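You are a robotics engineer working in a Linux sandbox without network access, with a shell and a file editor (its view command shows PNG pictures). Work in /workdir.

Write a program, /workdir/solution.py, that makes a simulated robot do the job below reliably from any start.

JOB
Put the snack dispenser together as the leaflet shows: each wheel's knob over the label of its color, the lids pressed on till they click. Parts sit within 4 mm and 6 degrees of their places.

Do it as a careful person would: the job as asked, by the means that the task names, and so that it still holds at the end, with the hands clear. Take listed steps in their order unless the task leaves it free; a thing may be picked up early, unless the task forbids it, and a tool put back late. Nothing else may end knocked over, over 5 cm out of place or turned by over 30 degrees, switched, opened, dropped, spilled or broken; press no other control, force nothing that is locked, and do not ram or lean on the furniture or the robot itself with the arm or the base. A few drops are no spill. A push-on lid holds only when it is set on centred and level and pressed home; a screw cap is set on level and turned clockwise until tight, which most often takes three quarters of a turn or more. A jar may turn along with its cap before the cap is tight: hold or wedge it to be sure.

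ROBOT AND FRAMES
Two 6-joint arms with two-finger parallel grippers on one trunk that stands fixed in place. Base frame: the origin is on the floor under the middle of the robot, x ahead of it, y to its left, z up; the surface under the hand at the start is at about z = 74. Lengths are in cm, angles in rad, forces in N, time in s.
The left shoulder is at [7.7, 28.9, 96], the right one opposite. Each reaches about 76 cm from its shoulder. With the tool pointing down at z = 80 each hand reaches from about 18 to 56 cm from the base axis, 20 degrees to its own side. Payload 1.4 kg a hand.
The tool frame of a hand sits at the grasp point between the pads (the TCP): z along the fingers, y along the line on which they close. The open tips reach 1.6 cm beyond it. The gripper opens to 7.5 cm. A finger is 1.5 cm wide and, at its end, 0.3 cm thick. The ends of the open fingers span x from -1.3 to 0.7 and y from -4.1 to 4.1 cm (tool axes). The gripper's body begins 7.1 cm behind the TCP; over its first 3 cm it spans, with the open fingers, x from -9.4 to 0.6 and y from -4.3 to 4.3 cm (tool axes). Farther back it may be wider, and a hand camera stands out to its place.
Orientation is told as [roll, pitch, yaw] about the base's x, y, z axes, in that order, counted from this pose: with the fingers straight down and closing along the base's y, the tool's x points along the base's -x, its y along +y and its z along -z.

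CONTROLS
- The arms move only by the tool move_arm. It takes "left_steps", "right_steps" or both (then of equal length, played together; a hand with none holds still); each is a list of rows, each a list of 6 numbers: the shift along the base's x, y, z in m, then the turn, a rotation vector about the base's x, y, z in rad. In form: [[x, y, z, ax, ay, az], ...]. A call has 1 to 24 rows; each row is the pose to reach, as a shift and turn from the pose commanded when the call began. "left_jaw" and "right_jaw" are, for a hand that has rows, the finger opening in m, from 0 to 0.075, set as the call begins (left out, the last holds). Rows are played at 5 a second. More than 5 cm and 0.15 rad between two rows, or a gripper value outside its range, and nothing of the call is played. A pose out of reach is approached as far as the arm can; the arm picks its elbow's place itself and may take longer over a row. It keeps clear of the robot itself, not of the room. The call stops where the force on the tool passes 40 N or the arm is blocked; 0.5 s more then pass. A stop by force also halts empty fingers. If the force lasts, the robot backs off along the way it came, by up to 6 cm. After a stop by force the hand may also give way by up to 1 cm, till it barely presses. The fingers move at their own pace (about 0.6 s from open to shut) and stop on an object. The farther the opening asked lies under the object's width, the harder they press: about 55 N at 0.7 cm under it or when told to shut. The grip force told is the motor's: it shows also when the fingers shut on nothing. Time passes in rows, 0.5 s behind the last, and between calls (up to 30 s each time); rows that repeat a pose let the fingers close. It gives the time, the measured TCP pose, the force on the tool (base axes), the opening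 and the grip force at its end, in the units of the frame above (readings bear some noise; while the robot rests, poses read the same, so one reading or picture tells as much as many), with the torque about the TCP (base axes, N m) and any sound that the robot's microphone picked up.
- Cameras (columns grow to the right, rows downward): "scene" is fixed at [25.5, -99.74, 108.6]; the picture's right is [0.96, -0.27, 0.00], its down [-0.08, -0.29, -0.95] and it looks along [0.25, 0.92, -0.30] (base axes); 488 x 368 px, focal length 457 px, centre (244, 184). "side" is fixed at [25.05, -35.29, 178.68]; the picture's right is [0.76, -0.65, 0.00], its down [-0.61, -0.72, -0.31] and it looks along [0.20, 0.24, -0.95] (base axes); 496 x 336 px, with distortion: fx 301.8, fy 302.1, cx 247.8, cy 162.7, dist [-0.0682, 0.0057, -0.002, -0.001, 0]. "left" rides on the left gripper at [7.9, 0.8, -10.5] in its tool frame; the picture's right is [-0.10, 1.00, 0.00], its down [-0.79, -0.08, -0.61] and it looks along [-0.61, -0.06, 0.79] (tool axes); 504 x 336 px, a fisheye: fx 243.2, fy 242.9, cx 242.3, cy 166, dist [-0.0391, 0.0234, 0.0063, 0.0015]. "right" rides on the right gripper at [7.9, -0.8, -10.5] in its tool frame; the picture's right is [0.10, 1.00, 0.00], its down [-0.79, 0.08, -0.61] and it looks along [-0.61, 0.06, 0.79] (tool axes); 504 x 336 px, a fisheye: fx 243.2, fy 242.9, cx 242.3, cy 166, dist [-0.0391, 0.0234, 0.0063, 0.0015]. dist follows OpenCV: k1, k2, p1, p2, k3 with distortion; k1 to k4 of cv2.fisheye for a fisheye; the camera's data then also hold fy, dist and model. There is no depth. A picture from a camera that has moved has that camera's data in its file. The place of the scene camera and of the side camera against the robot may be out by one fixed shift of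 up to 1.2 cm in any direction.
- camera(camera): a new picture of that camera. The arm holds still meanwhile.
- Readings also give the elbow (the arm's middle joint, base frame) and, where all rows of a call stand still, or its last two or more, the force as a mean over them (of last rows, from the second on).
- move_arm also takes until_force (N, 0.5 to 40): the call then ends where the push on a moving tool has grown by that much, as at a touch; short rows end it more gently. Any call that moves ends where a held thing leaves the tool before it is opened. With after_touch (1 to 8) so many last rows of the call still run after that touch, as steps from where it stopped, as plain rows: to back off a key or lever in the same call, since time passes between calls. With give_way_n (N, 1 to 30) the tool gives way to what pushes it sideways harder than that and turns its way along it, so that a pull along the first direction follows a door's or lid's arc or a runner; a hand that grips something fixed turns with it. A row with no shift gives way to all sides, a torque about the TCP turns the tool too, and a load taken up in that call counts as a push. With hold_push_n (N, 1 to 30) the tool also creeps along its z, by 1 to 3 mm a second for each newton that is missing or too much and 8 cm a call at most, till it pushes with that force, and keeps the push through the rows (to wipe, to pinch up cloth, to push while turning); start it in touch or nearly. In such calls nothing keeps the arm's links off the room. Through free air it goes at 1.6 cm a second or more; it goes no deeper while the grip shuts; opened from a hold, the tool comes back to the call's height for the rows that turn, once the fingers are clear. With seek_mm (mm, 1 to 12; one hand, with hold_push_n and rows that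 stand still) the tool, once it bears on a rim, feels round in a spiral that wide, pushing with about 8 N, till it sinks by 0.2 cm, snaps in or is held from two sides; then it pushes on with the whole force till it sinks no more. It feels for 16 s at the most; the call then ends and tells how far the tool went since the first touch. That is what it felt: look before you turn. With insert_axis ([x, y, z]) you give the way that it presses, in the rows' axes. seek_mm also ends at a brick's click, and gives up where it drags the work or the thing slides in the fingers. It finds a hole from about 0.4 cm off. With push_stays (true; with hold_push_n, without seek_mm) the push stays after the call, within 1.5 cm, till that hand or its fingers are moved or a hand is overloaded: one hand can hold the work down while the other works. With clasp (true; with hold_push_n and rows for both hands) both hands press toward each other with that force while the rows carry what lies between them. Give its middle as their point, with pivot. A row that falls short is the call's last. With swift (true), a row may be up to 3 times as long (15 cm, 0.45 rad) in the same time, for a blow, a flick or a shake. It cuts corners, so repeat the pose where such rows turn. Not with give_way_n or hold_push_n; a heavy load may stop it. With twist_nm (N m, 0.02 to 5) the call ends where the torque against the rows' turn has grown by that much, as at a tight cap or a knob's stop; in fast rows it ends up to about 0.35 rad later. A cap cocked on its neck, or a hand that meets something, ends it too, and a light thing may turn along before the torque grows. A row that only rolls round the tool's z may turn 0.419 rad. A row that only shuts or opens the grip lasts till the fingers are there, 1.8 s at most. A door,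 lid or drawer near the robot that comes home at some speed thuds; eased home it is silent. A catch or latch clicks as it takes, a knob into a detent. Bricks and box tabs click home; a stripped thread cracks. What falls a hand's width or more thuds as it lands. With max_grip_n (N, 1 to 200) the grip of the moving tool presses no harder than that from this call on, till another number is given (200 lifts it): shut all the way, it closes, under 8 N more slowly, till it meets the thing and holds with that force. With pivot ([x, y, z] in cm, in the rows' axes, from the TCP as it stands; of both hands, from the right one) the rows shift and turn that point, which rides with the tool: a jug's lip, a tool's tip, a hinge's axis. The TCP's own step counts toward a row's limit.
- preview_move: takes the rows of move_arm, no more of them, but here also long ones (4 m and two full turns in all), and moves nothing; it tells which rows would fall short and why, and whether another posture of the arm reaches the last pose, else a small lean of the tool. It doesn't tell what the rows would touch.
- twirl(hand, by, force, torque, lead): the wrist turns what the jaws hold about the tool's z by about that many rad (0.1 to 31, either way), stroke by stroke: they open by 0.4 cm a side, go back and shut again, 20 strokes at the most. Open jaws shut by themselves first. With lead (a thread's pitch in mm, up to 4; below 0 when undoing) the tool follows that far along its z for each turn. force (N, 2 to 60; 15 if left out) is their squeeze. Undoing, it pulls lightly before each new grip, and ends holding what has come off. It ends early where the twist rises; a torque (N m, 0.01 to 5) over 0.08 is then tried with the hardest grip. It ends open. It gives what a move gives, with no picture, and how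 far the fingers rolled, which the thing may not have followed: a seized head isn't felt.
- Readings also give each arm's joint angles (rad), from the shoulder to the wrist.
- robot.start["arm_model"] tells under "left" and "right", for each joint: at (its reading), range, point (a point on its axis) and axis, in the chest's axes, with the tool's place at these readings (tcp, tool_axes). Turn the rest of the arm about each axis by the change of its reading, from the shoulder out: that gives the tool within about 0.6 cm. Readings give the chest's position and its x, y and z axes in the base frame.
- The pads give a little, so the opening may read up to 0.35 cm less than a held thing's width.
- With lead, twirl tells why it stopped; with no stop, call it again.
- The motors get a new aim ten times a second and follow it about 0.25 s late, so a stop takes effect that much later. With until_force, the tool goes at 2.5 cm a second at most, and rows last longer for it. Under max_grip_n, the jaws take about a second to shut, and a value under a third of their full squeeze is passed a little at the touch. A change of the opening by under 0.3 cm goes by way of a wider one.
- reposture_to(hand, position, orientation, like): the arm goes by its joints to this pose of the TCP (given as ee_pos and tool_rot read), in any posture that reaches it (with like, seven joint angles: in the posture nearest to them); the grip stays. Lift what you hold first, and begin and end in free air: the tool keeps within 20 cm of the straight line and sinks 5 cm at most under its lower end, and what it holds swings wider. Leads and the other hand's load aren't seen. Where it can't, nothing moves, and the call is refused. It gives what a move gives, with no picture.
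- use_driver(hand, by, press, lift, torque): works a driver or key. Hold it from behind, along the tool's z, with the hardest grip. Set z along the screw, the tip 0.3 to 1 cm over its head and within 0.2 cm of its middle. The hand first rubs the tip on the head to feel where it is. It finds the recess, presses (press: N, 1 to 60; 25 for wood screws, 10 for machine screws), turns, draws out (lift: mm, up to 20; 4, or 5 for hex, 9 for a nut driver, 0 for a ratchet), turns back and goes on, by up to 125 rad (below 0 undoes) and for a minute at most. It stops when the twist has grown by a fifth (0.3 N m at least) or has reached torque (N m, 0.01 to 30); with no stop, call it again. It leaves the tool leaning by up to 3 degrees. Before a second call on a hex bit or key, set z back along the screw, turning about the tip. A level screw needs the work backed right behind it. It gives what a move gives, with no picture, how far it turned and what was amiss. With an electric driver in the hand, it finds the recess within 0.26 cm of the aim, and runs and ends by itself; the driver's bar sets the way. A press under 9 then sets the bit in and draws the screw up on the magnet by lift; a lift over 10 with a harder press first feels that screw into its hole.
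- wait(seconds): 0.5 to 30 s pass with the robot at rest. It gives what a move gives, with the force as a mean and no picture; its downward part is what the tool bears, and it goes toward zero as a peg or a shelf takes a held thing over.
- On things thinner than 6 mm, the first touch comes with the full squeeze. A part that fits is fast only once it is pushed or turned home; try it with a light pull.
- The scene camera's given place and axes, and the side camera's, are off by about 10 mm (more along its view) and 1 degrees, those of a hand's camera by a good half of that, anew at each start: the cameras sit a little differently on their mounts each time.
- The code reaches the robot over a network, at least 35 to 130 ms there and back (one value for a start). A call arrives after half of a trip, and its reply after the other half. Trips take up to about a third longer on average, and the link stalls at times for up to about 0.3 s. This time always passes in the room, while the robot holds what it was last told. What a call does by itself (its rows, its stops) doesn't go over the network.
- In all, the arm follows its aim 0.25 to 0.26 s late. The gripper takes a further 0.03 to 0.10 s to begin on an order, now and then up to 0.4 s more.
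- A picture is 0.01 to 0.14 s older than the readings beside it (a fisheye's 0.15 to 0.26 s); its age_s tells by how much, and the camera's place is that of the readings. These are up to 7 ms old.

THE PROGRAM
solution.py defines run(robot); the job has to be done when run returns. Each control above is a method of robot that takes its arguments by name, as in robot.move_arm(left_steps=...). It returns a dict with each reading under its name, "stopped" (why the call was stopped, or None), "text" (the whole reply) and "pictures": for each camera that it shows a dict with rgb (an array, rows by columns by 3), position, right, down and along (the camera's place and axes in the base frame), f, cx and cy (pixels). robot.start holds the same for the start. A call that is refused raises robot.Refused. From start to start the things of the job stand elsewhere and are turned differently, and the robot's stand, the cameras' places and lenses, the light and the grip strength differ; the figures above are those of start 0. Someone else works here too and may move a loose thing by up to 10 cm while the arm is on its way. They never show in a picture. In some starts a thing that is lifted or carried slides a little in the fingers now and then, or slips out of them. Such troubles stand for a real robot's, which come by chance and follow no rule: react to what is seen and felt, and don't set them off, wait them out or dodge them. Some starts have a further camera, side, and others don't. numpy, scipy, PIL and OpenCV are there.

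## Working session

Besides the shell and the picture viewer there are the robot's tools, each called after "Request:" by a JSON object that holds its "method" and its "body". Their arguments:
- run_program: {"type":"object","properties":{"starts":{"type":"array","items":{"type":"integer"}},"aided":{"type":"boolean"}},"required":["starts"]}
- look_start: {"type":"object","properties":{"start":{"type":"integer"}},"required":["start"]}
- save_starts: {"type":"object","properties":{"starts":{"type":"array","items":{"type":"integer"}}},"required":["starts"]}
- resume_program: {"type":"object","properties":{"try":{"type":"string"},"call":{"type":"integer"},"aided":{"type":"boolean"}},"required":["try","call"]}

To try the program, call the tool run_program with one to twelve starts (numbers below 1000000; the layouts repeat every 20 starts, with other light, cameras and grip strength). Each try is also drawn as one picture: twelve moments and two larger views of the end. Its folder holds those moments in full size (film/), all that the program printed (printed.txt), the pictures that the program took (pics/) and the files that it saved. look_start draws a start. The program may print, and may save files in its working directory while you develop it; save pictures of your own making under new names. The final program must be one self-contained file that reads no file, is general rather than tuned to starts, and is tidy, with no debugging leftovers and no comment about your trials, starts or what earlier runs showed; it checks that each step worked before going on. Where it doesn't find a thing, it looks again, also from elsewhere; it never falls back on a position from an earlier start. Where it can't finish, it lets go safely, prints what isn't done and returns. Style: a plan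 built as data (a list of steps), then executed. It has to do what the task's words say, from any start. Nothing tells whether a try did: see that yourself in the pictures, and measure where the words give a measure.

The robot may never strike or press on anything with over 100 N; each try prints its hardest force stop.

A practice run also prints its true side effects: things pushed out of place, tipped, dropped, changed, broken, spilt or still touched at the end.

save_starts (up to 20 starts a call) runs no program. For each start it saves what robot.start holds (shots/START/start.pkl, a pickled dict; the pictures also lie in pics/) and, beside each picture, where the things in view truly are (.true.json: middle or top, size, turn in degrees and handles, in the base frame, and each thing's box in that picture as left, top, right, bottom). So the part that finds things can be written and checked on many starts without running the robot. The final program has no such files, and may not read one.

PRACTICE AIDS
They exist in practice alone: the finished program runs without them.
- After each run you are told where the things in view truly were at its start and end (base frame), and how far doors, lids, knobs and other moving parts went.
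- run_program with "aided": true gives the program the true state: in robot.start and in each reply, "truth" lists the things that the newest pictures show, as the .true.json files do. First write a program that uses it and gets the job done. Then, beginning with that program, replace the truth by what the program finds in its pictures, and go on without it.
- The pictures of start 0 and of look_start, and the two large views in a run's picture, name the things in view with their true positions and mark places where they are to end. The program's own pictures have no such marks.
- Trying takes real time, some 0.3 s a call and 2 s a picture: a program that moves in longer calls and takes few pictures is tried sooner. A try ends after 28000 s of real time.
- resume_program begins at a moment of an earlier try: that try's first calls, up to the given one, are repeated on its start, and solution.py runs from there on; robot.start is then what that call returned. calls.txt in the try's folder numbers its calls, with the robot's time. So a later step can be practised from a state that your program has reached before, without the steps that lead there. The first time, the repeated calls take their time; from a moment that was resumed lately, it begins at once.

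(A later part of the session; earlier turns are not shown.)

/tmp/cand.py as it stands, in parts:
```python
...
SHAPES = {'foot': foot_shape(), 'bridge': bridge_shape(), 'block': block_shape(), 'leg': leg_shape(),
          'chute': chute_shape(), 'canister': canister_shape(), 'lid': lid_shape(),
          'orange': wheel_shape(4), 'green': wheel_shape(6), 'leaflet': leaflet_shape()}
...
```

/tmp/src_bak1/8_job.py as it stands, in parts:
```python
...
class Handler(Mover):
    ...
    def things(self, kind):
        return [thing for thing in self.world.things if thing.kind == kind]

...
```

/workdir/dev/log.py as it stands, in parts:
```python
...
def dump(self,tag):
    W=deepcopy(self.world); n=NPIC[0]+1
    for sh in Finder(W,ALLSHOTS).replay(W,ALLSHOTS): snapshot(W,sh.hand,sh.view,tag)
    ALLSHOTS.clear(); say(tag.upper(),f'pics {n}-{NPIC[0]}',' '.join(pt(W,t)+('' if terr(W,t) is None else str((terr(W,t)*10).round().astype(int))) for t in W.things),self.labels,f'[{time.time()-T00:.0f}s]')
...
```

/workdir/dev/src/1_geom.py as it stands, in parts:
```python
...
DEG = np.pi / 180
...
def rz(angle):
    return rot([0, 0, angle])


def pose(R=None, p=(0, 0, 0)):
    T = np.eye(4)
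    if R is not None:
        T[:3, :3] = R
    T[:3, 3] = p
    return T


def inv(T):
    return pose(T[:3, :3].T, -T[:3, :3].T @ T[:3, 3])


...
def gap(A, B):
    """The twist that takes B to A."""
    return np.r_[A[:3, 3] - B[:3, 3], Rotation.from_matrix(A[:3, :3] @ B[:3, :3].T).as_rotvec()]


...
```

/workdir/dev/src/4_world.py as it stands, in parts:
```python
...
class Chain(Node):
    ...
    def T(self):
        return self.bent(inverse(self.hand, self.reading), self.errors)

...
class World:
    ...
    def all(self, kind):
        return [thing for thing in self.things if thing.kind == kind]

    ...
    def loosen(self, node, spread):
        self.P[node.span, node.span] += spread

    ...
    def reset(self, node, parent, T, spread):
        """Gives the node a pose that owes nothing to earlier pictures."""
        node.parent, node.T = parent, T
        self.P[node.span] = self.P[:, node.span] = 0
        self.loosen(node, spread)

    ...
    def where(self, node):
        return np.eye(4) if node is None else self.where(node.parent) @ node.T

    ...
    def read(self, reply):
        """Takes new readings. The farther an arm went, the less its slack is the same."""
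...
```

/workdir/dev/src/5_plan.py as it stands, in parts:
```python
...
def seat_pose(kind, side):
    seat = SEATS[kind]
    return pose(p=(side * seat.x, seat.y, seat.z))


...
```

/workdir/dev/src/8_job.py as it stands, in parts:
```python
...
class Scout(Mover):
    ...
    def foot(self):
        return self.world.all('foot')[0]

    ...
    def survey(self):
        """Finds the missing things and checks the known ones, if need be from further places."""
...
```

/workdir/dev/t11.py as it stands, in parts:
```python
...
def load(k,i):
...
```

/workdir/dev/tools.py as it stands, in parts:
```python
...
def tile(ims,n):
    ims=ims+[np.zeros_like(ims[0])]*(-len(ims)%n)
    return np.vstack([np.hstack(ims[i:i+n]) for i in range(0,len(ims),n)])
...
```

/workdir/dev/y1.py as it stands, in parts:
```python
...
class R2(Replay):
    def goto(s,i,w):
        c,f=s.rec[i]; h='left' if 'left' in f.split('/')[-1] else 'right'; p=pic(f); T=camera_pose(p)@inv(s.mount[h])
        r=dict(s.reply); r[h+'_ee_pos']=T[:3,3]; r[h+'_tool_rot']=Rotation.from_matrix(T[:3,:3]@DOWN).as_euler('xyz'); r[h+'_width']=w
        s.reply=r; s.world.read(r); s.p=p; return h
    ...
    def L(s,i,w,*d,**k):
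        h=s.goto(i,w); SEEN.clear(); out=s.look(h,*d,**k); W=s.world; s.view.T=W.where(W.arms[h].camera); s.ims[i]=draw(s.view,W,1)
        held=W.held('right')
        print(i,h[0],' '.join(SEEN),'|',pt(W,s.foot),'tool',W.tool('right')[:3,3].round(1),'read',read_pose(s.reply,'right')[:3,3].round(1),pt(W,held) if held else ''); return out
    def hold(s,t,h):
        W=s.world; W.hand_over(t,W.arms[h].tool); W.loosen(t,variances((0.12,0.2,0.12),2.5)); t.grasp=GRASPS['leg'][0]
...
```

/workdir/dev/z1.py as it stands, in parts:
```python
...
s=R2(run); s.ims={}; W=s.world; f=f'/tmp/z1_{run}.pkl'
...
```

View /workdir/v/a.png

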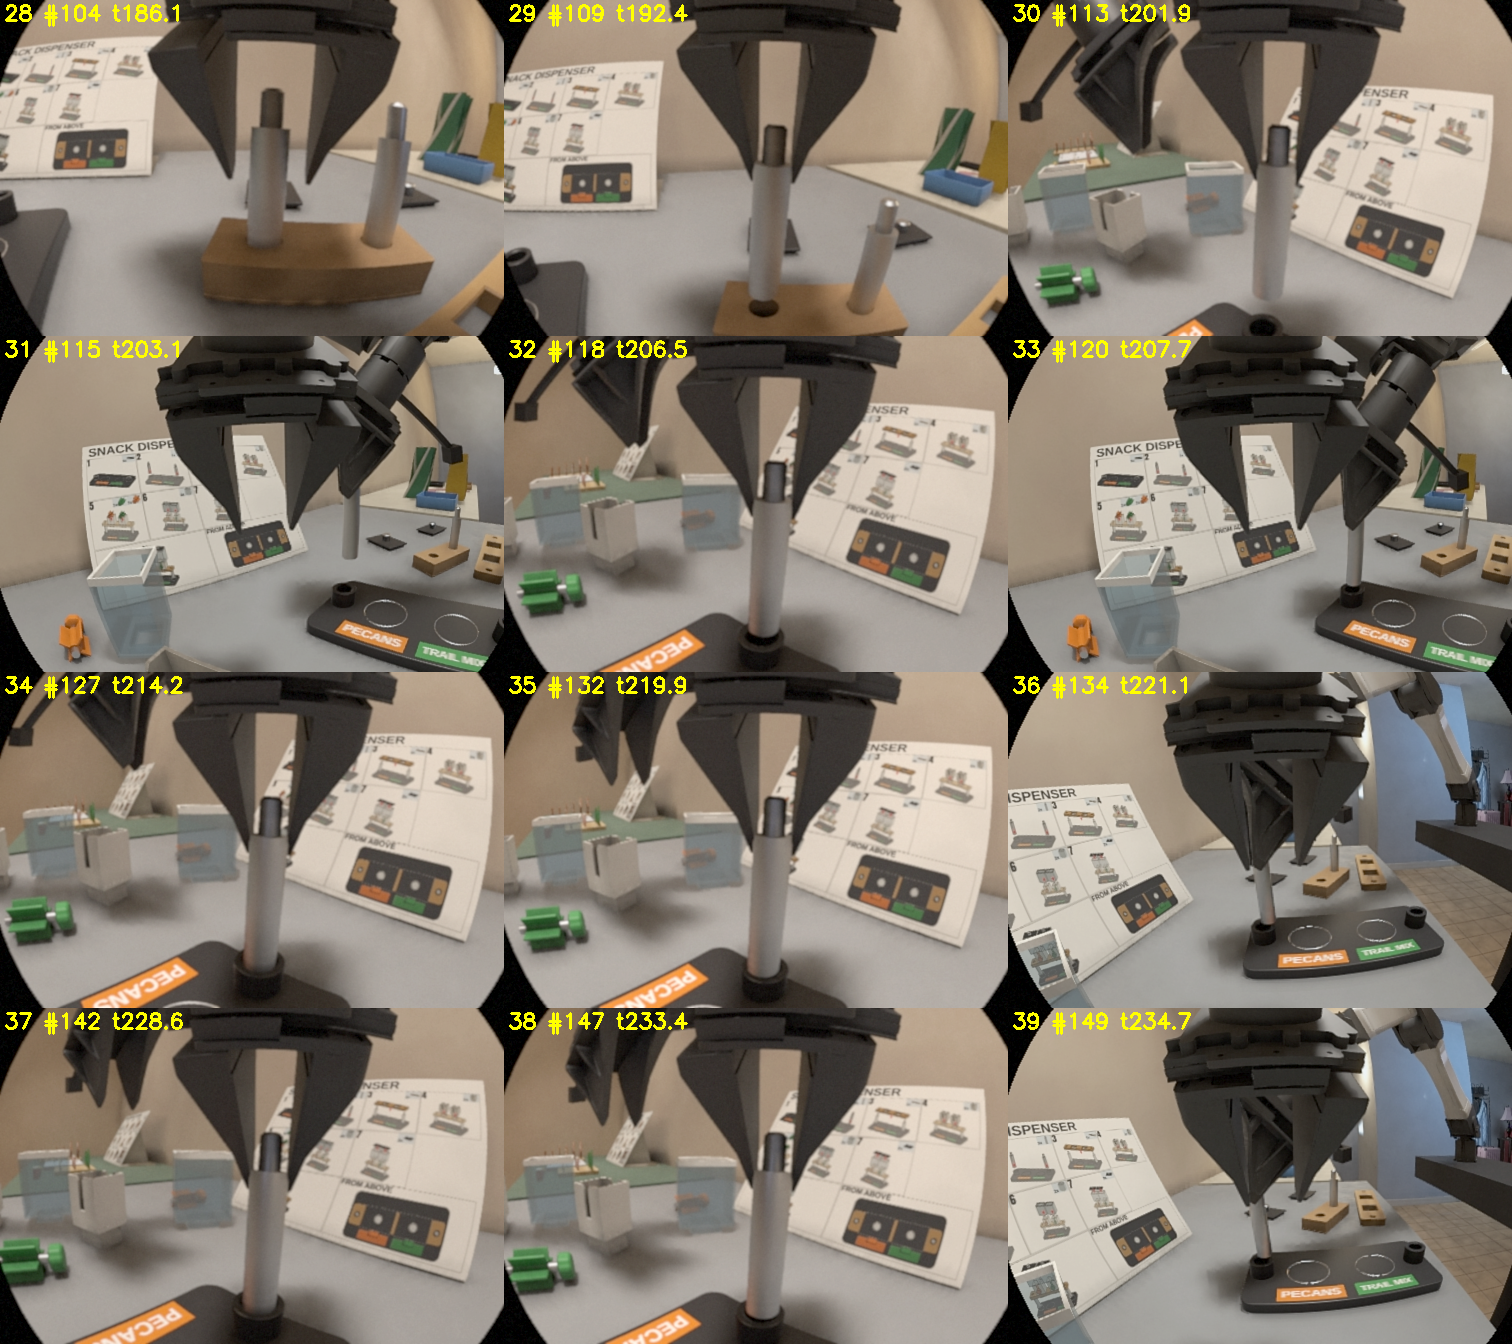

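```bash
cd /workdir/dev; export OMP_NUM_THREADS=1 OPENBLAS_NUM_THREADS=1; cat > z2.py <<'EOF'
exec(open('/workdir/dev/z1.py').read().split('run,after')[0])
run='044_start248'; s=R2(run); s.ims={}; W=s.world; f='/tmp/z2.pkl'
if os.path.exists(f): s.world,s.labels,s.reply=pickle.load(open(f,'rb'))
else:
    s.queue=[(0,12)]; s.survey(); pickle.dump((W,s.labels,dict(s.reply)),open(f,'wb'))
W=s.world; s.planner.world=W
for t in W.things: t.shape=SHAPES[t.kind]
off=s.foot.T[:3,3]-[55.7,3.2,74]; print(off)
W.reset(s.foot,None,pose(rz(-173*DEG),off+[44.2,-.9,74]),4*W.NUDGED); W.things.remove(W.all('bridge')[0])
s.L(25,4.7,s.foot); s.goto(0,3.)
a,b=sorted(W.all('leg'),key=lambda t:-t.T[0,3])
for i in(26,27,28): s.L(i,4.,a)
s.hold(a,'right')
def rel():
    print('      rel',dg(gap(inv(W.where(s.foot))@W.where(a),seat_pose('leg',-1)))[:5].round(2),'leg axis in foot',(inv(W.where(s.foot))@W.where(a))[:2,2].round(3),'in hand',a.T[:3,3].round(2))
s.L(29,1.84); rel()
for i in range(30,45):
    own='right' in s.rec[i][1].split('/')[-1]
    if i in(35,38,41): W.loosen(s.foot,0.2*W.NUDGED)
    if i in(34,37,40,43): W.loosen(a,.3*W.IN_HAND); s.L(i,1.84,among=[a])
    else: s.L(i,1.84 if own else 3.,s.foot)
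    rel()
cv2.imwrite('/workdir/v/b.png',tile([s.ims[i] for i in(29,32,33,34,36,37,40,41,42,43,44,44)],3))
EOF
timeout 400 python3 z2.py 2>&1 | sed -E 's/ (lid|can|chu|gre|ora|blo)[0-9]+\/[0-9]+!?(\[[^]]*\])?//g' | cut -c1-230
```

```text
[-0.12  0.02 -0.  ]
25 l foo73/210 leg65/42 leg61/37 | foo(44.1,-0.8,74.0 -174) tool [ 30.  -29.9  97.5] read [ 30.2 -29.9  97.4] 
26 r foo78/102 leg61/62 leg69/60 | foo(44.0,-0.9,74.0 -173) tool [ 44.6 -18.9  85.7] read [ 44.7 -18.8  85.6] 
27 r foo76/101 leg66/60 leg69/59 | foo(44.0,-0.9,74.0 -173) tool [ 46.1 -19.4  83.2] read [ 46.2 -19.5  83. ] 
28 r foo73/74 leg70/60 leg73/59 | foo(44.0,-1.0,74.0 -173) tool [ 46.9 -20.1  81.5] read [ 47.1 -20.1  81.3] 
    ALT leg own n65 -0.00 0.02 0.01 0.25 0.25 0.01 z0.2/0.1/-0.9/-1.8/-1.8/-3.3
29 r foo78/64 leg72/62 leg72/75[12.  1. 14.  1. -1.  2.] | foo(44.0,-1.0,74.0 -173) tool [ 47.  -20.1  87. ] read [ 47.2 -20.2  87. ] leg(47.1,-20.0,78.1 -123)
      rel [100.22 192.68  27.49   1.05   0.79] leg axis in foot [ 0.02 -0.01] in hand [5.71 0.12 6.8 ]
    ALT leg own n75 0.28 0.29 0.04 0.01 z-0.0/-0.0/-0.8/-1.5
30 r foo73/63 leg75/75 | foo(44.0,-1.0,74.0 -173) tool [54.8 -0.2 90.9] read [54.8 -0.1 91.3] leg(54.7,-0.0,82.0 -53)
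      rel [ 0.95  2.57 64.82 -0.57  0.54] leg axis in foot [-0.    0.01] in hand [5.7  0.12 6.81]
31 l foo75/219 leg67/25 leg83/35 | foo(44.1,-0.9,74.0 -173) tool [54.8 -0.2 91. ] read [54.8 -0.1 91.3] leg(54.6,-0.1,82.1 -54)
      rel [ 2.1   3.42 65.85 -0.37  0.91] leg axis in foot [0.   0.01] in hand [5.73 0.12 6.77]
    ALT leg own n75 0.31 0.32 0.07 0.02 z-0.0/-0.0/-0.8/-1.5
32 r foo74/137 leg78/75 | foo(44.1,-0.9,74.0 -173) tool [55.   0.3 87.4] read [55.   0.5 87.8] leg(54.9,0.2,78.6 -54)
      rel [-0.51  0.72 30.43  0.31 -0.45] leg axis in foot [ 0.   -0.01] in hand [5.74 0.11 6.76]
33 l foo75/210 leg67/25 leg84/32 | foo(44.1,-0.9,74.0 -173) tool [55.   0.3 87.5] read [55.   0.5 87.8] leg(54.8,0.2,78.6 -54)
      rel [-0.2   0.92 30.65  0.29 -0.53] leg axis in foot [-0.   -0.01] in hand [5.74 0.11 6.76]
    ALT leg own n62 0.27 0.33 0.26 0.05 z0.0/0.0/-0.0/-1.9
34 r leg74/62 | foo(44.1,-0.9,74.0 -173) tool [55.2  0.6 85.9] read [55.3  0.8 86.2] leg(55.1,0.6,77.0 -54)
      rel [-2.97 -2.44 14.82 -0.41 -0.65] leg axis in foot [-0.01 -0.01] in hand [5.85 0.11 6.65]
    ALT leg own n76 0.31 0.32 0.09 0.03 z-0.0/0.0/-0.7/-1.6
35 r foo72/142 leg77/76[ 2. -0. -2. -1.  1. -1.] | foo(44.1,-0.9,73.9 -173) tool [54.5  0.2 87.3] read [54.7  0.3 87.7] leg(54.2,-0.0,78.4 -53)
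      rel [ 6.58  2.69 29.09 -0.92 -1.82] leg axis in foot [-0.02 -0.02] in hand [6.04 0.09 6.49]
36 l foo71/289 leg70/21 leg72/32 | foo(44.1,-0.8,73.9 -174) tool [54.5  0.2 87.3] read [54.7  0.3 87.7] leg(54.2,-0.0,78.4 -53)
      rel [ 6.91  2.93 29.21 -1.16 -2.22] leg axis in foot [-0.03 -0.02] in hand [6.06 0.1  6.48]
    ALT leg own n62 0.21 0.24 0.04 0.04 z0.0/0.0/-0.8/-1.9
37 r leg68/62 | foo(44.1,-0.8,73.9 -174) tool [55.3  0.6 85.7] read [55.5  0.6 86.1] leg(55.2,0.6,76.9 -54)
      rel [-4.19 -1.77 13.69  0.08  0.34] leg axis in foot [0. 0.] in hand [6.17 0.09 6.35]
    ALT leg own n78 0.24 0.25 0.09 0.06 z-0.0/0.0/-0.8/-1.5
38 r foo74/118 leg70/78[ 3. -0. -3.  0.  2.  0.] | foo(44.1,-0.8,73.9 -174) tool [55.   0.3 87.3] read [55.1  0.3 87.7] leg(54.6,0.0,78.4 -55)
      rel [ 2.92  3.12 29.28 -0.54 -1.54] leg axis in foot [-0.02 -0.01] in hand [6.45 0.08 6.09]
39 l foo71/289 leg70/19 leg72/30 | foo(44.1,-0.8,73.9 -174) tool [55.   0.3 87.3] read [55.1  0.3 87.7] leg(54.5,-0.0,78.5 -55)
      rel [ 3.54  3.5  29.48 -1.04 -2.49] leg axis in foot [-0.03 -0.02] in hand [6.49 0.08 6.05]
    ALT leg own n68 0.09 0.17 -0.01 0.02 z0.0/0.1/-0.8/-1.8
40 r leg55/68 | foo(44.1,-0.8,73.9 -174) tool [55.7  0.9 86.3] read [55.8  1.  86.8] leg(55.6,1.0,77.5 -55)
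      rel [-8.53 -5.33 19.37  1.02  2.65] leg axis in foot [0.03 0.03] in hand [6.65 0.09 5.86]
    ALT leg own n78 0.09 0.19 0.02 0.04 z0.0/-0.1/-0.8/-1.9
41 r foo57/87 leg56/78[ 1. -0. -2. -0.  2. -0.] | foo(44.1,-0.8,73.9 -174) tool [54.4 -0.1 87.1] read [54.6 -0.1 87.6] leg(55.2,0.5,78.4 -55)
      rel [-3.48 -2.45 28.67  4.25  8.4 ] leg axis in foot [0.11 0.07] in hand [6.74 0.09 5.68]
42 l foo72/287 leg68/20 leg72/32[ 4.  0. -6. -0.  7.  0.] | foo(44.1,-0.9,73.9 -174) tool [54.4 -0.1 87.1] read [54.6 -0.1 87.6] leg(54.6,0.1,78.4 -55)
      rel [ 3.08  1.36 28.47 -0.01  1.34] leg axis in foot [0.01 0.02] in hand [7.17 0.1  5.1 ]
    ALT leg own n62 0.18 0.21 0.15 0.04 z-0.1/-0.1/-0.2/-1.9
43 r leg66/62[ 2. -0. -1.  0.  2. -1.] | foo(44.1,-0.9,73.9 -174) tool [54.8  0.3 86.1] read [55.   0.4 86.6] leg(55.0,0.5,77.3 -54)
      rel [-1.63 -2.43 17.84  0.31  0.78] leg axis in foot [0.01 0.01] in hand [7.33 0.06 4.97]
    ALT leg own n72 0.28 0.28 0.13 0.14 z-0.0/-0.0/-0.8/-1.8
44 r foo76/94 leg75/72 | foo(44.1,-0.9,73.9 -174) tool [ 53.9 -10.7  86.2] read [ 54.2 -10.5  86.3] leg(53.9,-10.8,77.4 -101)
      rel [ 21.12 108.83  19.1   -0.25  -1.14] leg axis in foot [-0.02 -0.01] in hand [7.34 0.05 4.96]
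```

View /workdir/v/b.png

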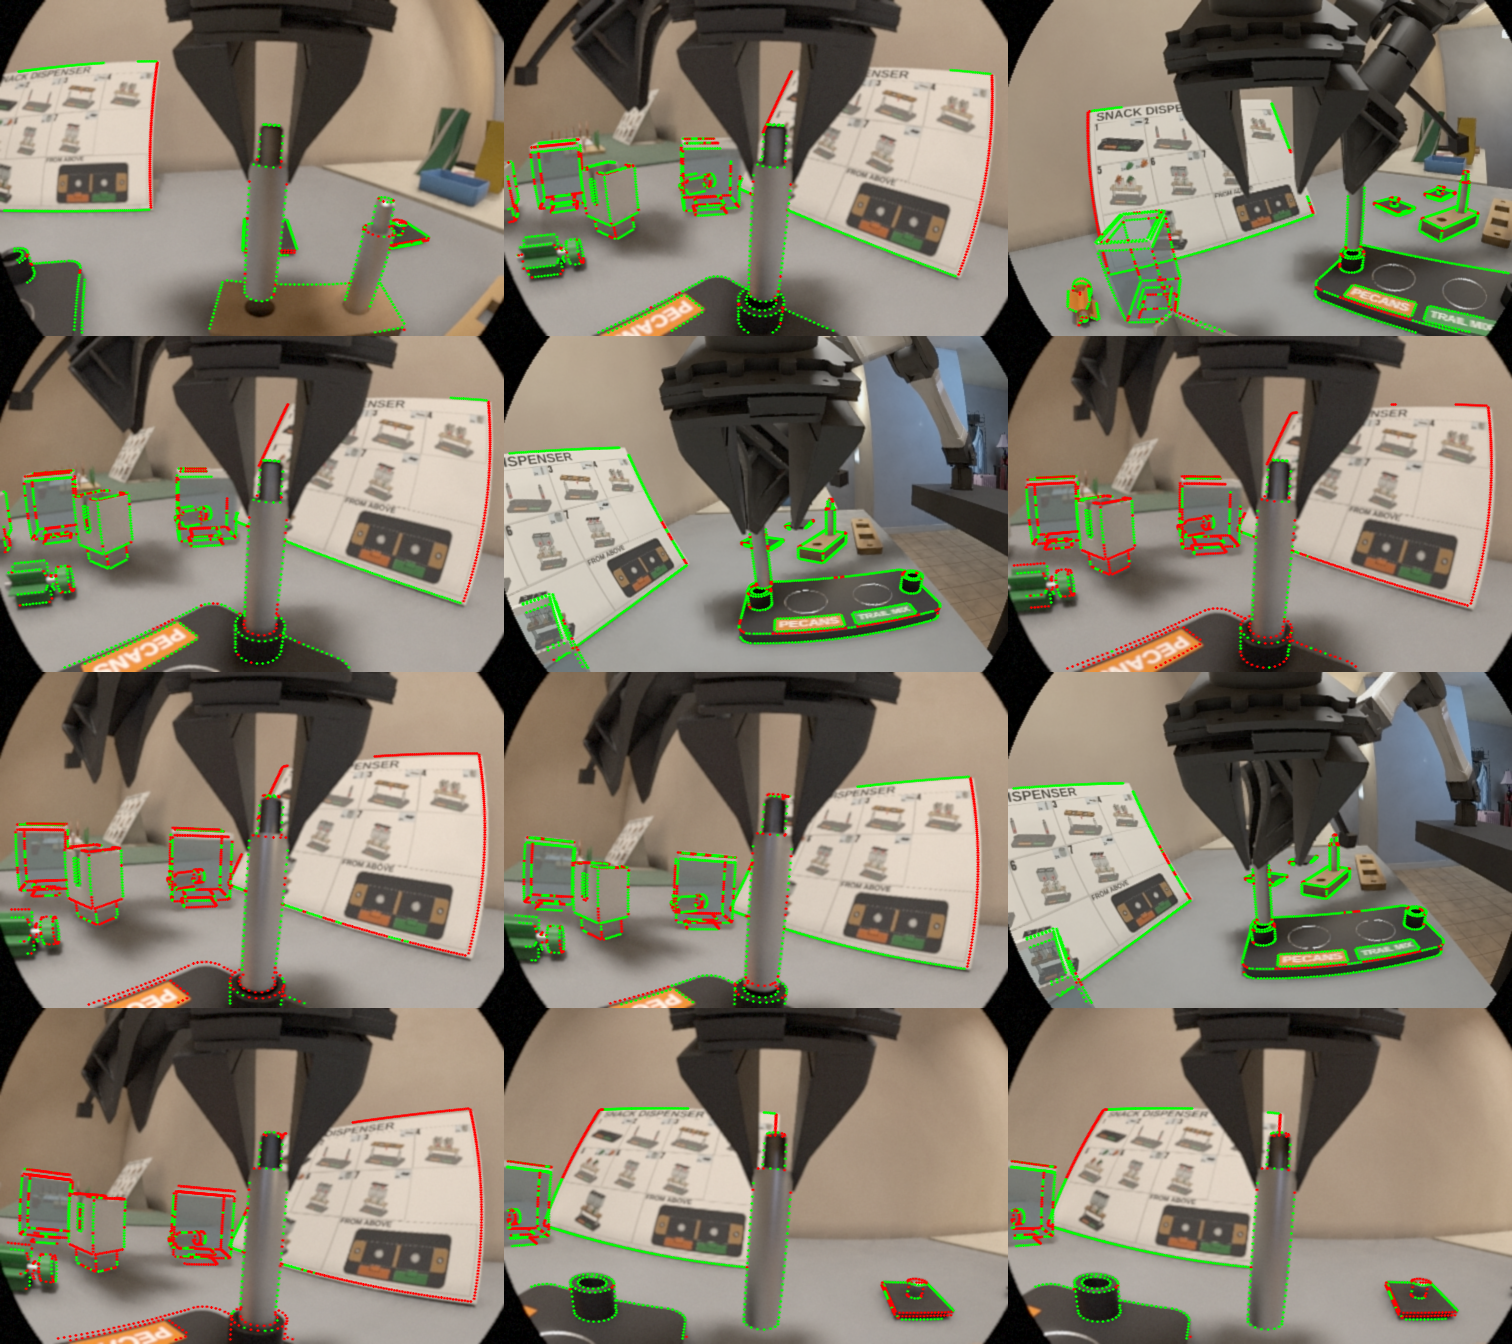

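Request:
{"method": "run_program", "body": {"starts": [252,253,254,255]}}

```text
start 252: the program ran to its end; ended at 938 s after 755 calls; force stops 0; side effects: none; picture: runs/046_start252/film.png
truly, at the start (base frame, cm): dispenser foot middle [47.3, -3.2, 75.9], turned -85.0 degrees; bridge board middle [31.9, -0.4, 74.8], turned -103.0 degrees; steel leg middle [52.5, -22.7, 79.6], turned -72.0 degrees; chute middle [30.8, 21.4, 78.4], turned -160.0 degrees; orange paddle wheel middle [63.8, 20.8, 75.6], turned 27.0 degrees; clear canister middle [45.5, 29.6, 79.6], turned -92.0 degrees; steel leg middle [54.6, -29.4, 79.6], turned -72.0 degrees; chute middle [40.9, 43.6, 78.4], turned 84.0 degrees; green paddle wheel middle [62.0, -5.1, 75.9], turned -89.0 degrees; clear canister middle [63.1, 33.9, 79.6], turned -37.0 degrees; canister lid middle [40.0, -21.8, 75.3], turned -2.0 degrees; canister lid middle [35.4, -36.1, 75.3], turned -170.0 degrees; packing block middle [53.6, -26.0, 75.3], turned -72.0 degrees
truly, at the end (base frame, cm): dispenser foot middle [39.2, 0.7, 75.9], turned -74.0 degrees; bridge board middle [39.1, 0.7, 84.9], turned 106.0 degrees; steel leg middle [36.1, 11.1, 80.8], turned -28.0 degrees; chute middle [37.8, 5.3, 87.7], turned -75.0 degrees; orange paddle wheel middle [37.1, 5.0, 88.5], turned -74.0 degrees; clear canister middle [37.8, 5.3, 96.5], turned 105.0 degrees; steel leg middle [42.1, -9.7, 80.8], turned -42.0 degrees; chute middle [40.5, -3.8, 87.7], turned 106.0 degrees; green paddle wheel middle [39.8, -4.0, 88.5], turned -73.0 degrees; clear canister middle [40.5, -3.8, 96.5], turned -73.0 degrees; canister lid middle [40.5, -3.8, 102.8], turned -73.0 degrees; canister lid middle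 [37.8, 5.3, 102.8], turned -75.0 degrees; packing block middle [53.5, -26.1, 75.3], turned -73.0 degrees
The dispenser is assembled.

start 253: the program ran to its end; ended at 1187 s after 897 calls; force stops 0; side effects: none; picture: runs/046_start253/film.png
truly, at the start (base frame, cm): dispenser foot middle [52.6, -6.8, 75.9], turned -5.0 degrees; bridge board middle [29.8, -3.6, 74.8], turned -95.0 degrees; steel leg middle [46.8, -22.4, 79.6], turned -100.0 degrees; chute middle [42.7, 40.9, 78.4], turned -141.0 degrees; orange paddle wheel middle [31.9, 35.3, 75.6], turned 144.0 degrees; clear canister middle [48.3, 8.4, 79.6], turned -59.0 degrees; steel leg middle [45.5, -29.3, 79.6], turned -100.0 degrees; chute middle [61.4, 31.5, 78.4], turned 96.0 degrees; green paddle wheel middle [36.5, 21.5, 75.9], turned 150.0 degrees; clear canister middle [61.1, 17.1, 79.6], turned -129.0 degrees; canister lid middle [36.7, -31.4, 75.3], turned -81.0 degrees; canister lid middle [34.7, -42.8, 75.3], turned 34.0 degrees; packing block middle [46.1, -25.9, 75.3], turned -100.0 degrees
truly, at the end (base frame, cm): dispenser foot middle [42.7, -1.8, 75.9], turned -83.0 degrees; bridge board middle [42.7, -1.8, 84.9], turned -83.0 degrees; steel leg middle [44.0, -12.5, 80.8], turned -87.0 degrees; chute middle [43.3, -6.5, 87.7], turned -83.0 degrees; orange paddle wheel middle [41.4, 2.8, 88.5], turned -82.0 degrees; clear canister middle [43.3, -6.5, 96.5], turned -83.0 degrees; steel leg middle [41.4, 8.9, 80.8], turned -52.0 degrees; chute middle [42.1, 2.9, 87.7], turned 98.0 degrees; green paddle wheel middle [42.3, -6.6, 88.5], turned -83.0 degrees; clear canister middle [42.2, 2.9, 96.5], turned 98.0 degrees; canister lid middle [42.2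, 2.9, 102.8], turned -82.0 degrees; canister lid middle [43.3, -6.5, 102.8], turned 97.0 degrees; packing block middle [46.1, -25.9, 75.3], turned -100.0 degrees
Trouble: the orange wheel is no longer in the hand
The dispenser is assembled.

start 254: the program ran to its end; ended at 918 s after 729 calls; force stops 0; side effects: none; picture: runs/046_start254/film.png
truly, at the start (base frame, cm): dispenser foot middle [45.6, -9.4, 75.9], turned -34.0 degrees; bridge board middle [24.2, -15.0, 74.8], turned -98.0 degrees; steel leg middle [52.5, -29.5, 79.6], turned -86.0 degrees; chute middle [29.0, 30.8, 78.4], turned 160.0 degrees; orange paddle wheel middle [50.5, 30.0, 75.6], turned -90.0 degrees; clear canister middle [52.9, 11.5, 79.6], turned -71.0 degrees; steel leg middle [52.9, -36.4, 79.6], turned -86.0 degrees; chute middle [42.1, 13.2, 78.4], turned -133.0 degrees; green paddle wheel middle [31.0, 21.3, 75.9], turned -133.0 degrees; clear canister middle [62.8, 33.0, 79.6], turned -47.0 degrees; canister lid middle [29.3, -35.3, 75.3], turned 143.0 degrees; canister lid middle [37.2, -48.0, 75.3], turned -77.0 degrees; packing block middle [52.7, -33.0, 75.3], turned -86.0 degrees
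truly, at the end (base frame, cm): dispenser foot middle [44.6, -5.5, 75.9], turned -43.0 degrees; bridge board middle [44.6, -5.5, 84.9], turned -44.0 degrees; steel leg middle [52.5, -12.9, 80.8], turned -56.0 degrees; chute middle [48.1, -8.8, 87.7], turned 137.0 degrees; orange paddle wheel middle [40.6, -2.9, 88.5], turned -44.0 degrees; clear canister middle [48.1, -8.8, 96.5], turned -43.0 degrees; steel leg middle [36.8, 1.9, 80.8], turned -27.0 degrees; chute middle [41.2, -2.3, 87.7], turned 136.0 degrees; green paddle wheel middle [47.7, -9.3, 88.5], turned -43.0 degrees; clear canister middle [41.3, -2.3, 96.5], turned -44.0 degrees; canister lid middle [48.1, -8.8, 102.8], turned 138.0 degrees; canister lid middle [41.3, -2.3, 102.8], turned -44.0 degrees; packing block middle [52.6, -33.0, 75.3], turned -87.0 degrees; candy chimney middle [27.5, 81.5, 76.0], turned -90.0 degrees
Trouble: a place is out of the left arm's reach
The dispenser is assembled.

start 255: the program ran to its end; ended at 895 s after 700 calls; force stops 0; side effects: none; picture: runs/046_start255/film.png
truly, at the start (base frame, cm): dispenser foot middle [44.3, -1.2, 75.9], turned 83.0 degrees; bridge board middle [29.5, -6.3, 74.8], turned -101.0 degrees; steel leg middle [44.0, -22.5, 79.6], turned -90.0 degrees; chute middle [34.0, 18.7, 78.4], turned -37.0 degrees; orange paddle wheel middle [50.5, 41.4, 75.6], turned -84.0 degrees; clear canister middle [58.8, 3.8, 79.6], turned -165.0 degrees; steel leg middle [44.0, -29.5, 79.6], turned -90.0 degrees; chute middle [47.7, 19.5, 78.4], turned 146.0 degrees; green paddle wheel middle [44.6, 30.5, 75.9], turned -85.0 degrees; clear canister middle [72.3, 28.1, 79.6], turned 103.0 degrees; canister lid middle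 [33.4, -28.6, 75.3], turned -58.0 degrees; canister lid middle [56.4, -21.9, 75.3], turned 73.0 degrees; packing block middle [44.0, -26.0, 75.3], turned -90.0 degrees
truly, at the end (base frame, cm): dispenser foot middle [37.6, -2.4, 75.9], turned 112.0 degrees; bridge board middle [37.6, -2.3, 84.9], turned -68.0 degrees; steel leg middle [33.6, 7.7, 80.8], turned -92.0 degrees; chute middle [35.9, 2.0, 87.7], turned -68.0 degrees; orange paddle wheel middle [40.3, -6.3, 88.5], turned 112.0 degrees; clear canister middle [39.4, -6.7, 96.5], turned 112.0 degrees; steel leg middle [41.7, -12.3, 80.8], turned -74.0 degrees; chute middle [39.4, -6.7, 87.7], turned 112.0 degrees; green paddle wheel middle [36.6, 2.4, 88.5], turned 112.0 degrees; clear canister middle [35.9, 2.1, 96.5], turned 112.0 degrees; canister lid middle [35.9, 2.1, 102.8], turned -68.0 degrees; canister lid middle [39.4, -6.7, 102.8], turned 112.0 degrees; packing block middle [43.8, -26.0, 75.3], turned -91.0 degrees
The dispenser is assembled.
```

Request:
{"method": "run_program", "body": {"starts": [256,257,258,259]}}

```text
start 256: the program ran to its end; ended at 843 s after 633 calls; force stops 0; side effects: none; picture: runs/047_start256/film.png
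truly, at the start (base frame, cm): dispenser foot middle [53.6, -4.3, 75.9], turned -7.0 degrees; bridge board middle [29.3, 9.7, 74.8], turned 92.0 degrees; steel leg middle [38.9, -23.1, 79.6], turned -94.0 degrees; chute middle [50.3, 12.3, 78.4], turned -103.0 degrees; orange paddle wheel middle [34.9, 29.1, 75.6], turned 118.0 degrees; clear canister middle [62.5, 16.8, 79.6], turned -60.0 degrees; steel leg middle [38.5, -30.1, 79.6], turned -94.0 degrees; chute middle [45.4, 28.7, 78.4], turned 84.0 degrees; green paddle wheel middle [49.2, 37.6, 75.9], turned -133.0 degrees; clear canister middle [74.5, 16.9, 79.6], turned -12.0 degrees; canister lid middle [32.2, -10.8, 75.3], turned -62.0 degrees; canister lid middle [35.0, -41.5, 75.3], turned -14.0 degrees; packing block middle [38.7, -26.6, 75.3], turned -94.0 degrees
truly, at the end (base frame, cm): dispenser foot middle [44.1, 3.0, 75.9], turned -26.0 degrees; bridge board middle [44.1, 3.0, 84.9], turned 154.0 degrees; steel leg middle [34.4, 7.8, 80.8], turned -56.0 degrees; chute middle [39.9, 5.1, 87.7], turned 154.0 degrees; orange paddle wheel middle [39.4, 4.2, 88.5], turned -26.0 degrees; clear canister middle [48.3, 1.0, 96.5], turned -27.0 degrees; steel leg middle [53.7, -1.8, 80.8], turned -118.0 degrees; chute middle [48.3, 0.9, 87.7], turned -27.0 degrees; green paddle wheel middle [47.9, 0.2, 88.5], turned -27.0 degrees; clear canister middle [39.9, 5.1, 96.5], turned -26.0 degrees; canister lid middle [48.3, 1.0, 102.8], turned -27.0 degrees; canister lid middle [39.9, 5.0, 102.8], turned -26.0 degrees; packing block middle [38.6, -26.6, 75.3], turned -94.0 degrees
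The dispenser is assembled.

start 257: the program ran to its end; ended at 860 s after 668 calls; force stops 0; side effects: none; picture: runs/047_start257/film.png
truly, at the start (base frame, cm): dispenser foot middle [46.7, -8.8, 75.9], turned -80.0 degrees; bridge board middle [30.5, -5.7, 74.8], turned -105.0 degrees; steel leg middle [48.8, -28.5, 79.6], turned -87.0 degrees; chute middle [61.3, -12.9, 78.4], turned -163.0 degrees; orange paddle wheel middle [28.3, 24.9, 75.6], turned -9.0 degrees; clear canister middle [47.3, 15.4, 79.6], turned 33.0 degrees; steel leg middle [49.2, -35.5, 79.6], turned -87.0 degrees; chute middle [42.7, 30.7, 78.4], turned -47.0 degrees; green paddle wheel middle [32.5, 12.6, 75.9], turned 112.0 degrees; clear canister middle [67.6, 28.9, 79.6], turned 69.0 degrees; canister lid middle [32.6, -29.8, 75.3], turned 109.0 degrees; canister lid middle [49.7, -52.9, 75.3], turned -168.0 degrees; packing block middle [49.0, -32.0, 75.3], turned -87.0 degrees; leaflet middle [78.2, -13.1, 87.3], turned -89.0 degrees
truly, at the end (base frame, cm): dispenser foot middle [46.7, -8.8, 75.9], turned -80.0 degrees; bridge board middle [46.7, -8.8, 84.9], turned -80.0 degrees; steel leg middle [44.8, 1.9, 80.8], turned -42.0 degrees; chute middle [45.9, -4.2, 87.7], turned 100.0 degrees; orange paddle wheel middle [45.1, -4.4, 88.5], turned -79.0 degrees; clear canister middle [47.5, -13.4, 96.5], turned -80.0 degrees; steel leg middle [48.5, -19.4, 80.8], turned -63.0 degrees; chute middle [47.5, -13.4, 87.7], turned -80.0 degrees; green paddle wheel middle [46.5, -13.6, 88.5], turned -80.0 degrees; clear canister middle [45.9, -4.2, 96.5], turned 101.0 degrees; canister lid middle [47.5, -13.4, 102.8], turned 99.0 degrees; canister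 lid middle [45.9, -4.2, 102.8], turned -78.0 degrees; packing block middle [48.8, -32.1, 75.3], turned -87.0 degrees; candy chimney middle [32.5, 81.5, 76.0], turned -90.0 degrees
The dispenser is assembled.

start 258: the program ran to its end; ended at 903 s after 677 calls; force stops 0; side effects: none; picture: runs/047_start258/film.png
truly, at the start (base frame, cm): dispenser foot middle [54.1, 1.7, 75.9], turned -91.0 degrees; bridge board middle [37.7, 2.6, 74.8], turned -90.0 degrees; steel leg middle [46.5, -16.4, 79.6], turned -86.0 degrees; chute middle [52.7, 20.9, 78.4], turned -162.0 degrees; orange paddle wheel middle [34.6, 36.3, 75.6], turned -6.0 degrees; clear canister middle [60.6, 31.2, 79.6], turned -159.0 degrees; steel leg middle [47.0, -23.3, 79.6], turned -86.0 degrees; chute middle [49.1, 31.2, 78.4], turned -162.0 degrees; green paddle wheel middle [41.5, 23.4, 75.9], turned -4.0 degrees; clear canister middle [51.5, 48.6, 79.6], turned -33.0 degrees; canister lid middle [59.4, -20.0, 75.3], turned -172.0 degrees; canister lid middle [53.5, -34.0, 75.3], turned -142.0 degrees; packing block middle [46.7, -19.8, 75.3], turned -86.0 degrees; candy chimney middle [37.5, 91.5, 76.0], turned -90.0 degrees
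truly, at the end (base frame, cm): dispenser foot middle [40.7, 2.4, 75.9], turned -70.0 degrees; bridge board middle [40.8, 2.4, 84.9], turned -70.0 degrees; steel leg middle [44.5, -7.7, 80.8], turned -73.0 degrees; chute middle [39.1, 6.8, 87.7], turned -70.0 degrees; orange paddle wheel middle [38.2, 6.5, 88.5], turned -70.0 degrees; clear canister middle [42.5, -2.0, 96.5], turned 111.0 degrees; steel leg middle [37.0, 12.5, 80.8], turned -54.0 degrees; chute middle [42.4, -2.0, 87.7], turned 110.0 degrees; green paddle wheel middle [41.7, -2.4, 88.5], turned -70.0 degrees; clear canister middle [39.1, 6.8, 96.5], turned -69.0 degrees; canister lid middle [42.4, -2.0, 102.8], turned 112.0 degrees; canister lid middle [39.1, 6.8, 102.8], turned -69.0 degrees; packing block middle [46.6, -19.9, 75.3], turned -86.0 degrees
The dispenser is assembled.

start 259: the program ran to its end; ended at 985 s after 739 calls; force stops 0; side effects: none; picture: runs/047_start259/film.png
truly, at the start (base frame, cm): dispenser foot middle [53.0, 3.8, 75.9], turned -89.0 degrees; bridge board middle [38.0, 2.7, 74.8], turned -81.0 degrees; steel leg middle [55.4, -21.2, 79.6], turned -98.0 degrees; chute middle [30.8, 40.6, 78.4], turned 150.0 degrees; orange paddle wheel middle [41.2, 50.0, 75.6], turned -34.0 degrees; clear canister middle [53.2, 24.7, 79.6], turned 74.0 degrees; steel leg middle [54.4, -28.2, 79.6], turned -98.0 degrees; chute middle [37.8, 29.7, 78.4], turned 2.0 degrees; green paddle wheel middle [29.2, 26.0, 75.9], turned 140.0 degrees; clear canister middle [50.1, 35.8, 79.6], turned 10.0 degrees; canister lid middle [35.2, -21.3, 75.3], turned -125.0 degrees; canister lid middle [39.2, -42.0, 75.3], turned -158.0 degrees; packing block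 middle [54.9, -24.7, 75.3], turned -98.0 degrees
truly, at the end (base frame, cm): dispenser foot middle [41.8, 2.2, 75.9], turned -59.0 degrees; bridge board middle [41.8, 2.2, 84.9], turned -59.0 degrees; steel leg middle [47.3, -7.1, 80.8], turned -69.0 degrees; chute middle [39.4, 6.3, 87.7], turned 120.0 degrees; orange paddle wheel middle [38.6, 5.8, 88.5], turned -60.0 degrees; clear canister middle [39.4, 6.3, 96.5], turned -60.0 degrees; steel leg middle [36.3, 11.5, 80.8], turned -41.0 degrees; chute middle [44.3, -1.9, 87.7], turned -59.0 degrees; green paddle wheel middle [43.6, -2.2, 88.5], turned -59.0 degrees; clear canister middle [44.3, -1.9, 96.5], turned -59.0 degrees; canister lid middle [44.3, -1.9, 102.8], turned -58.0 degrees; canister lid middle [39.4, 6.3, 102.8], turned -60.0 degrees; packing block middle [54.8, -24.7, 75.3], turned -98.0 degrees
Trouble: not in place: leg
The dispenser is assembled.
```

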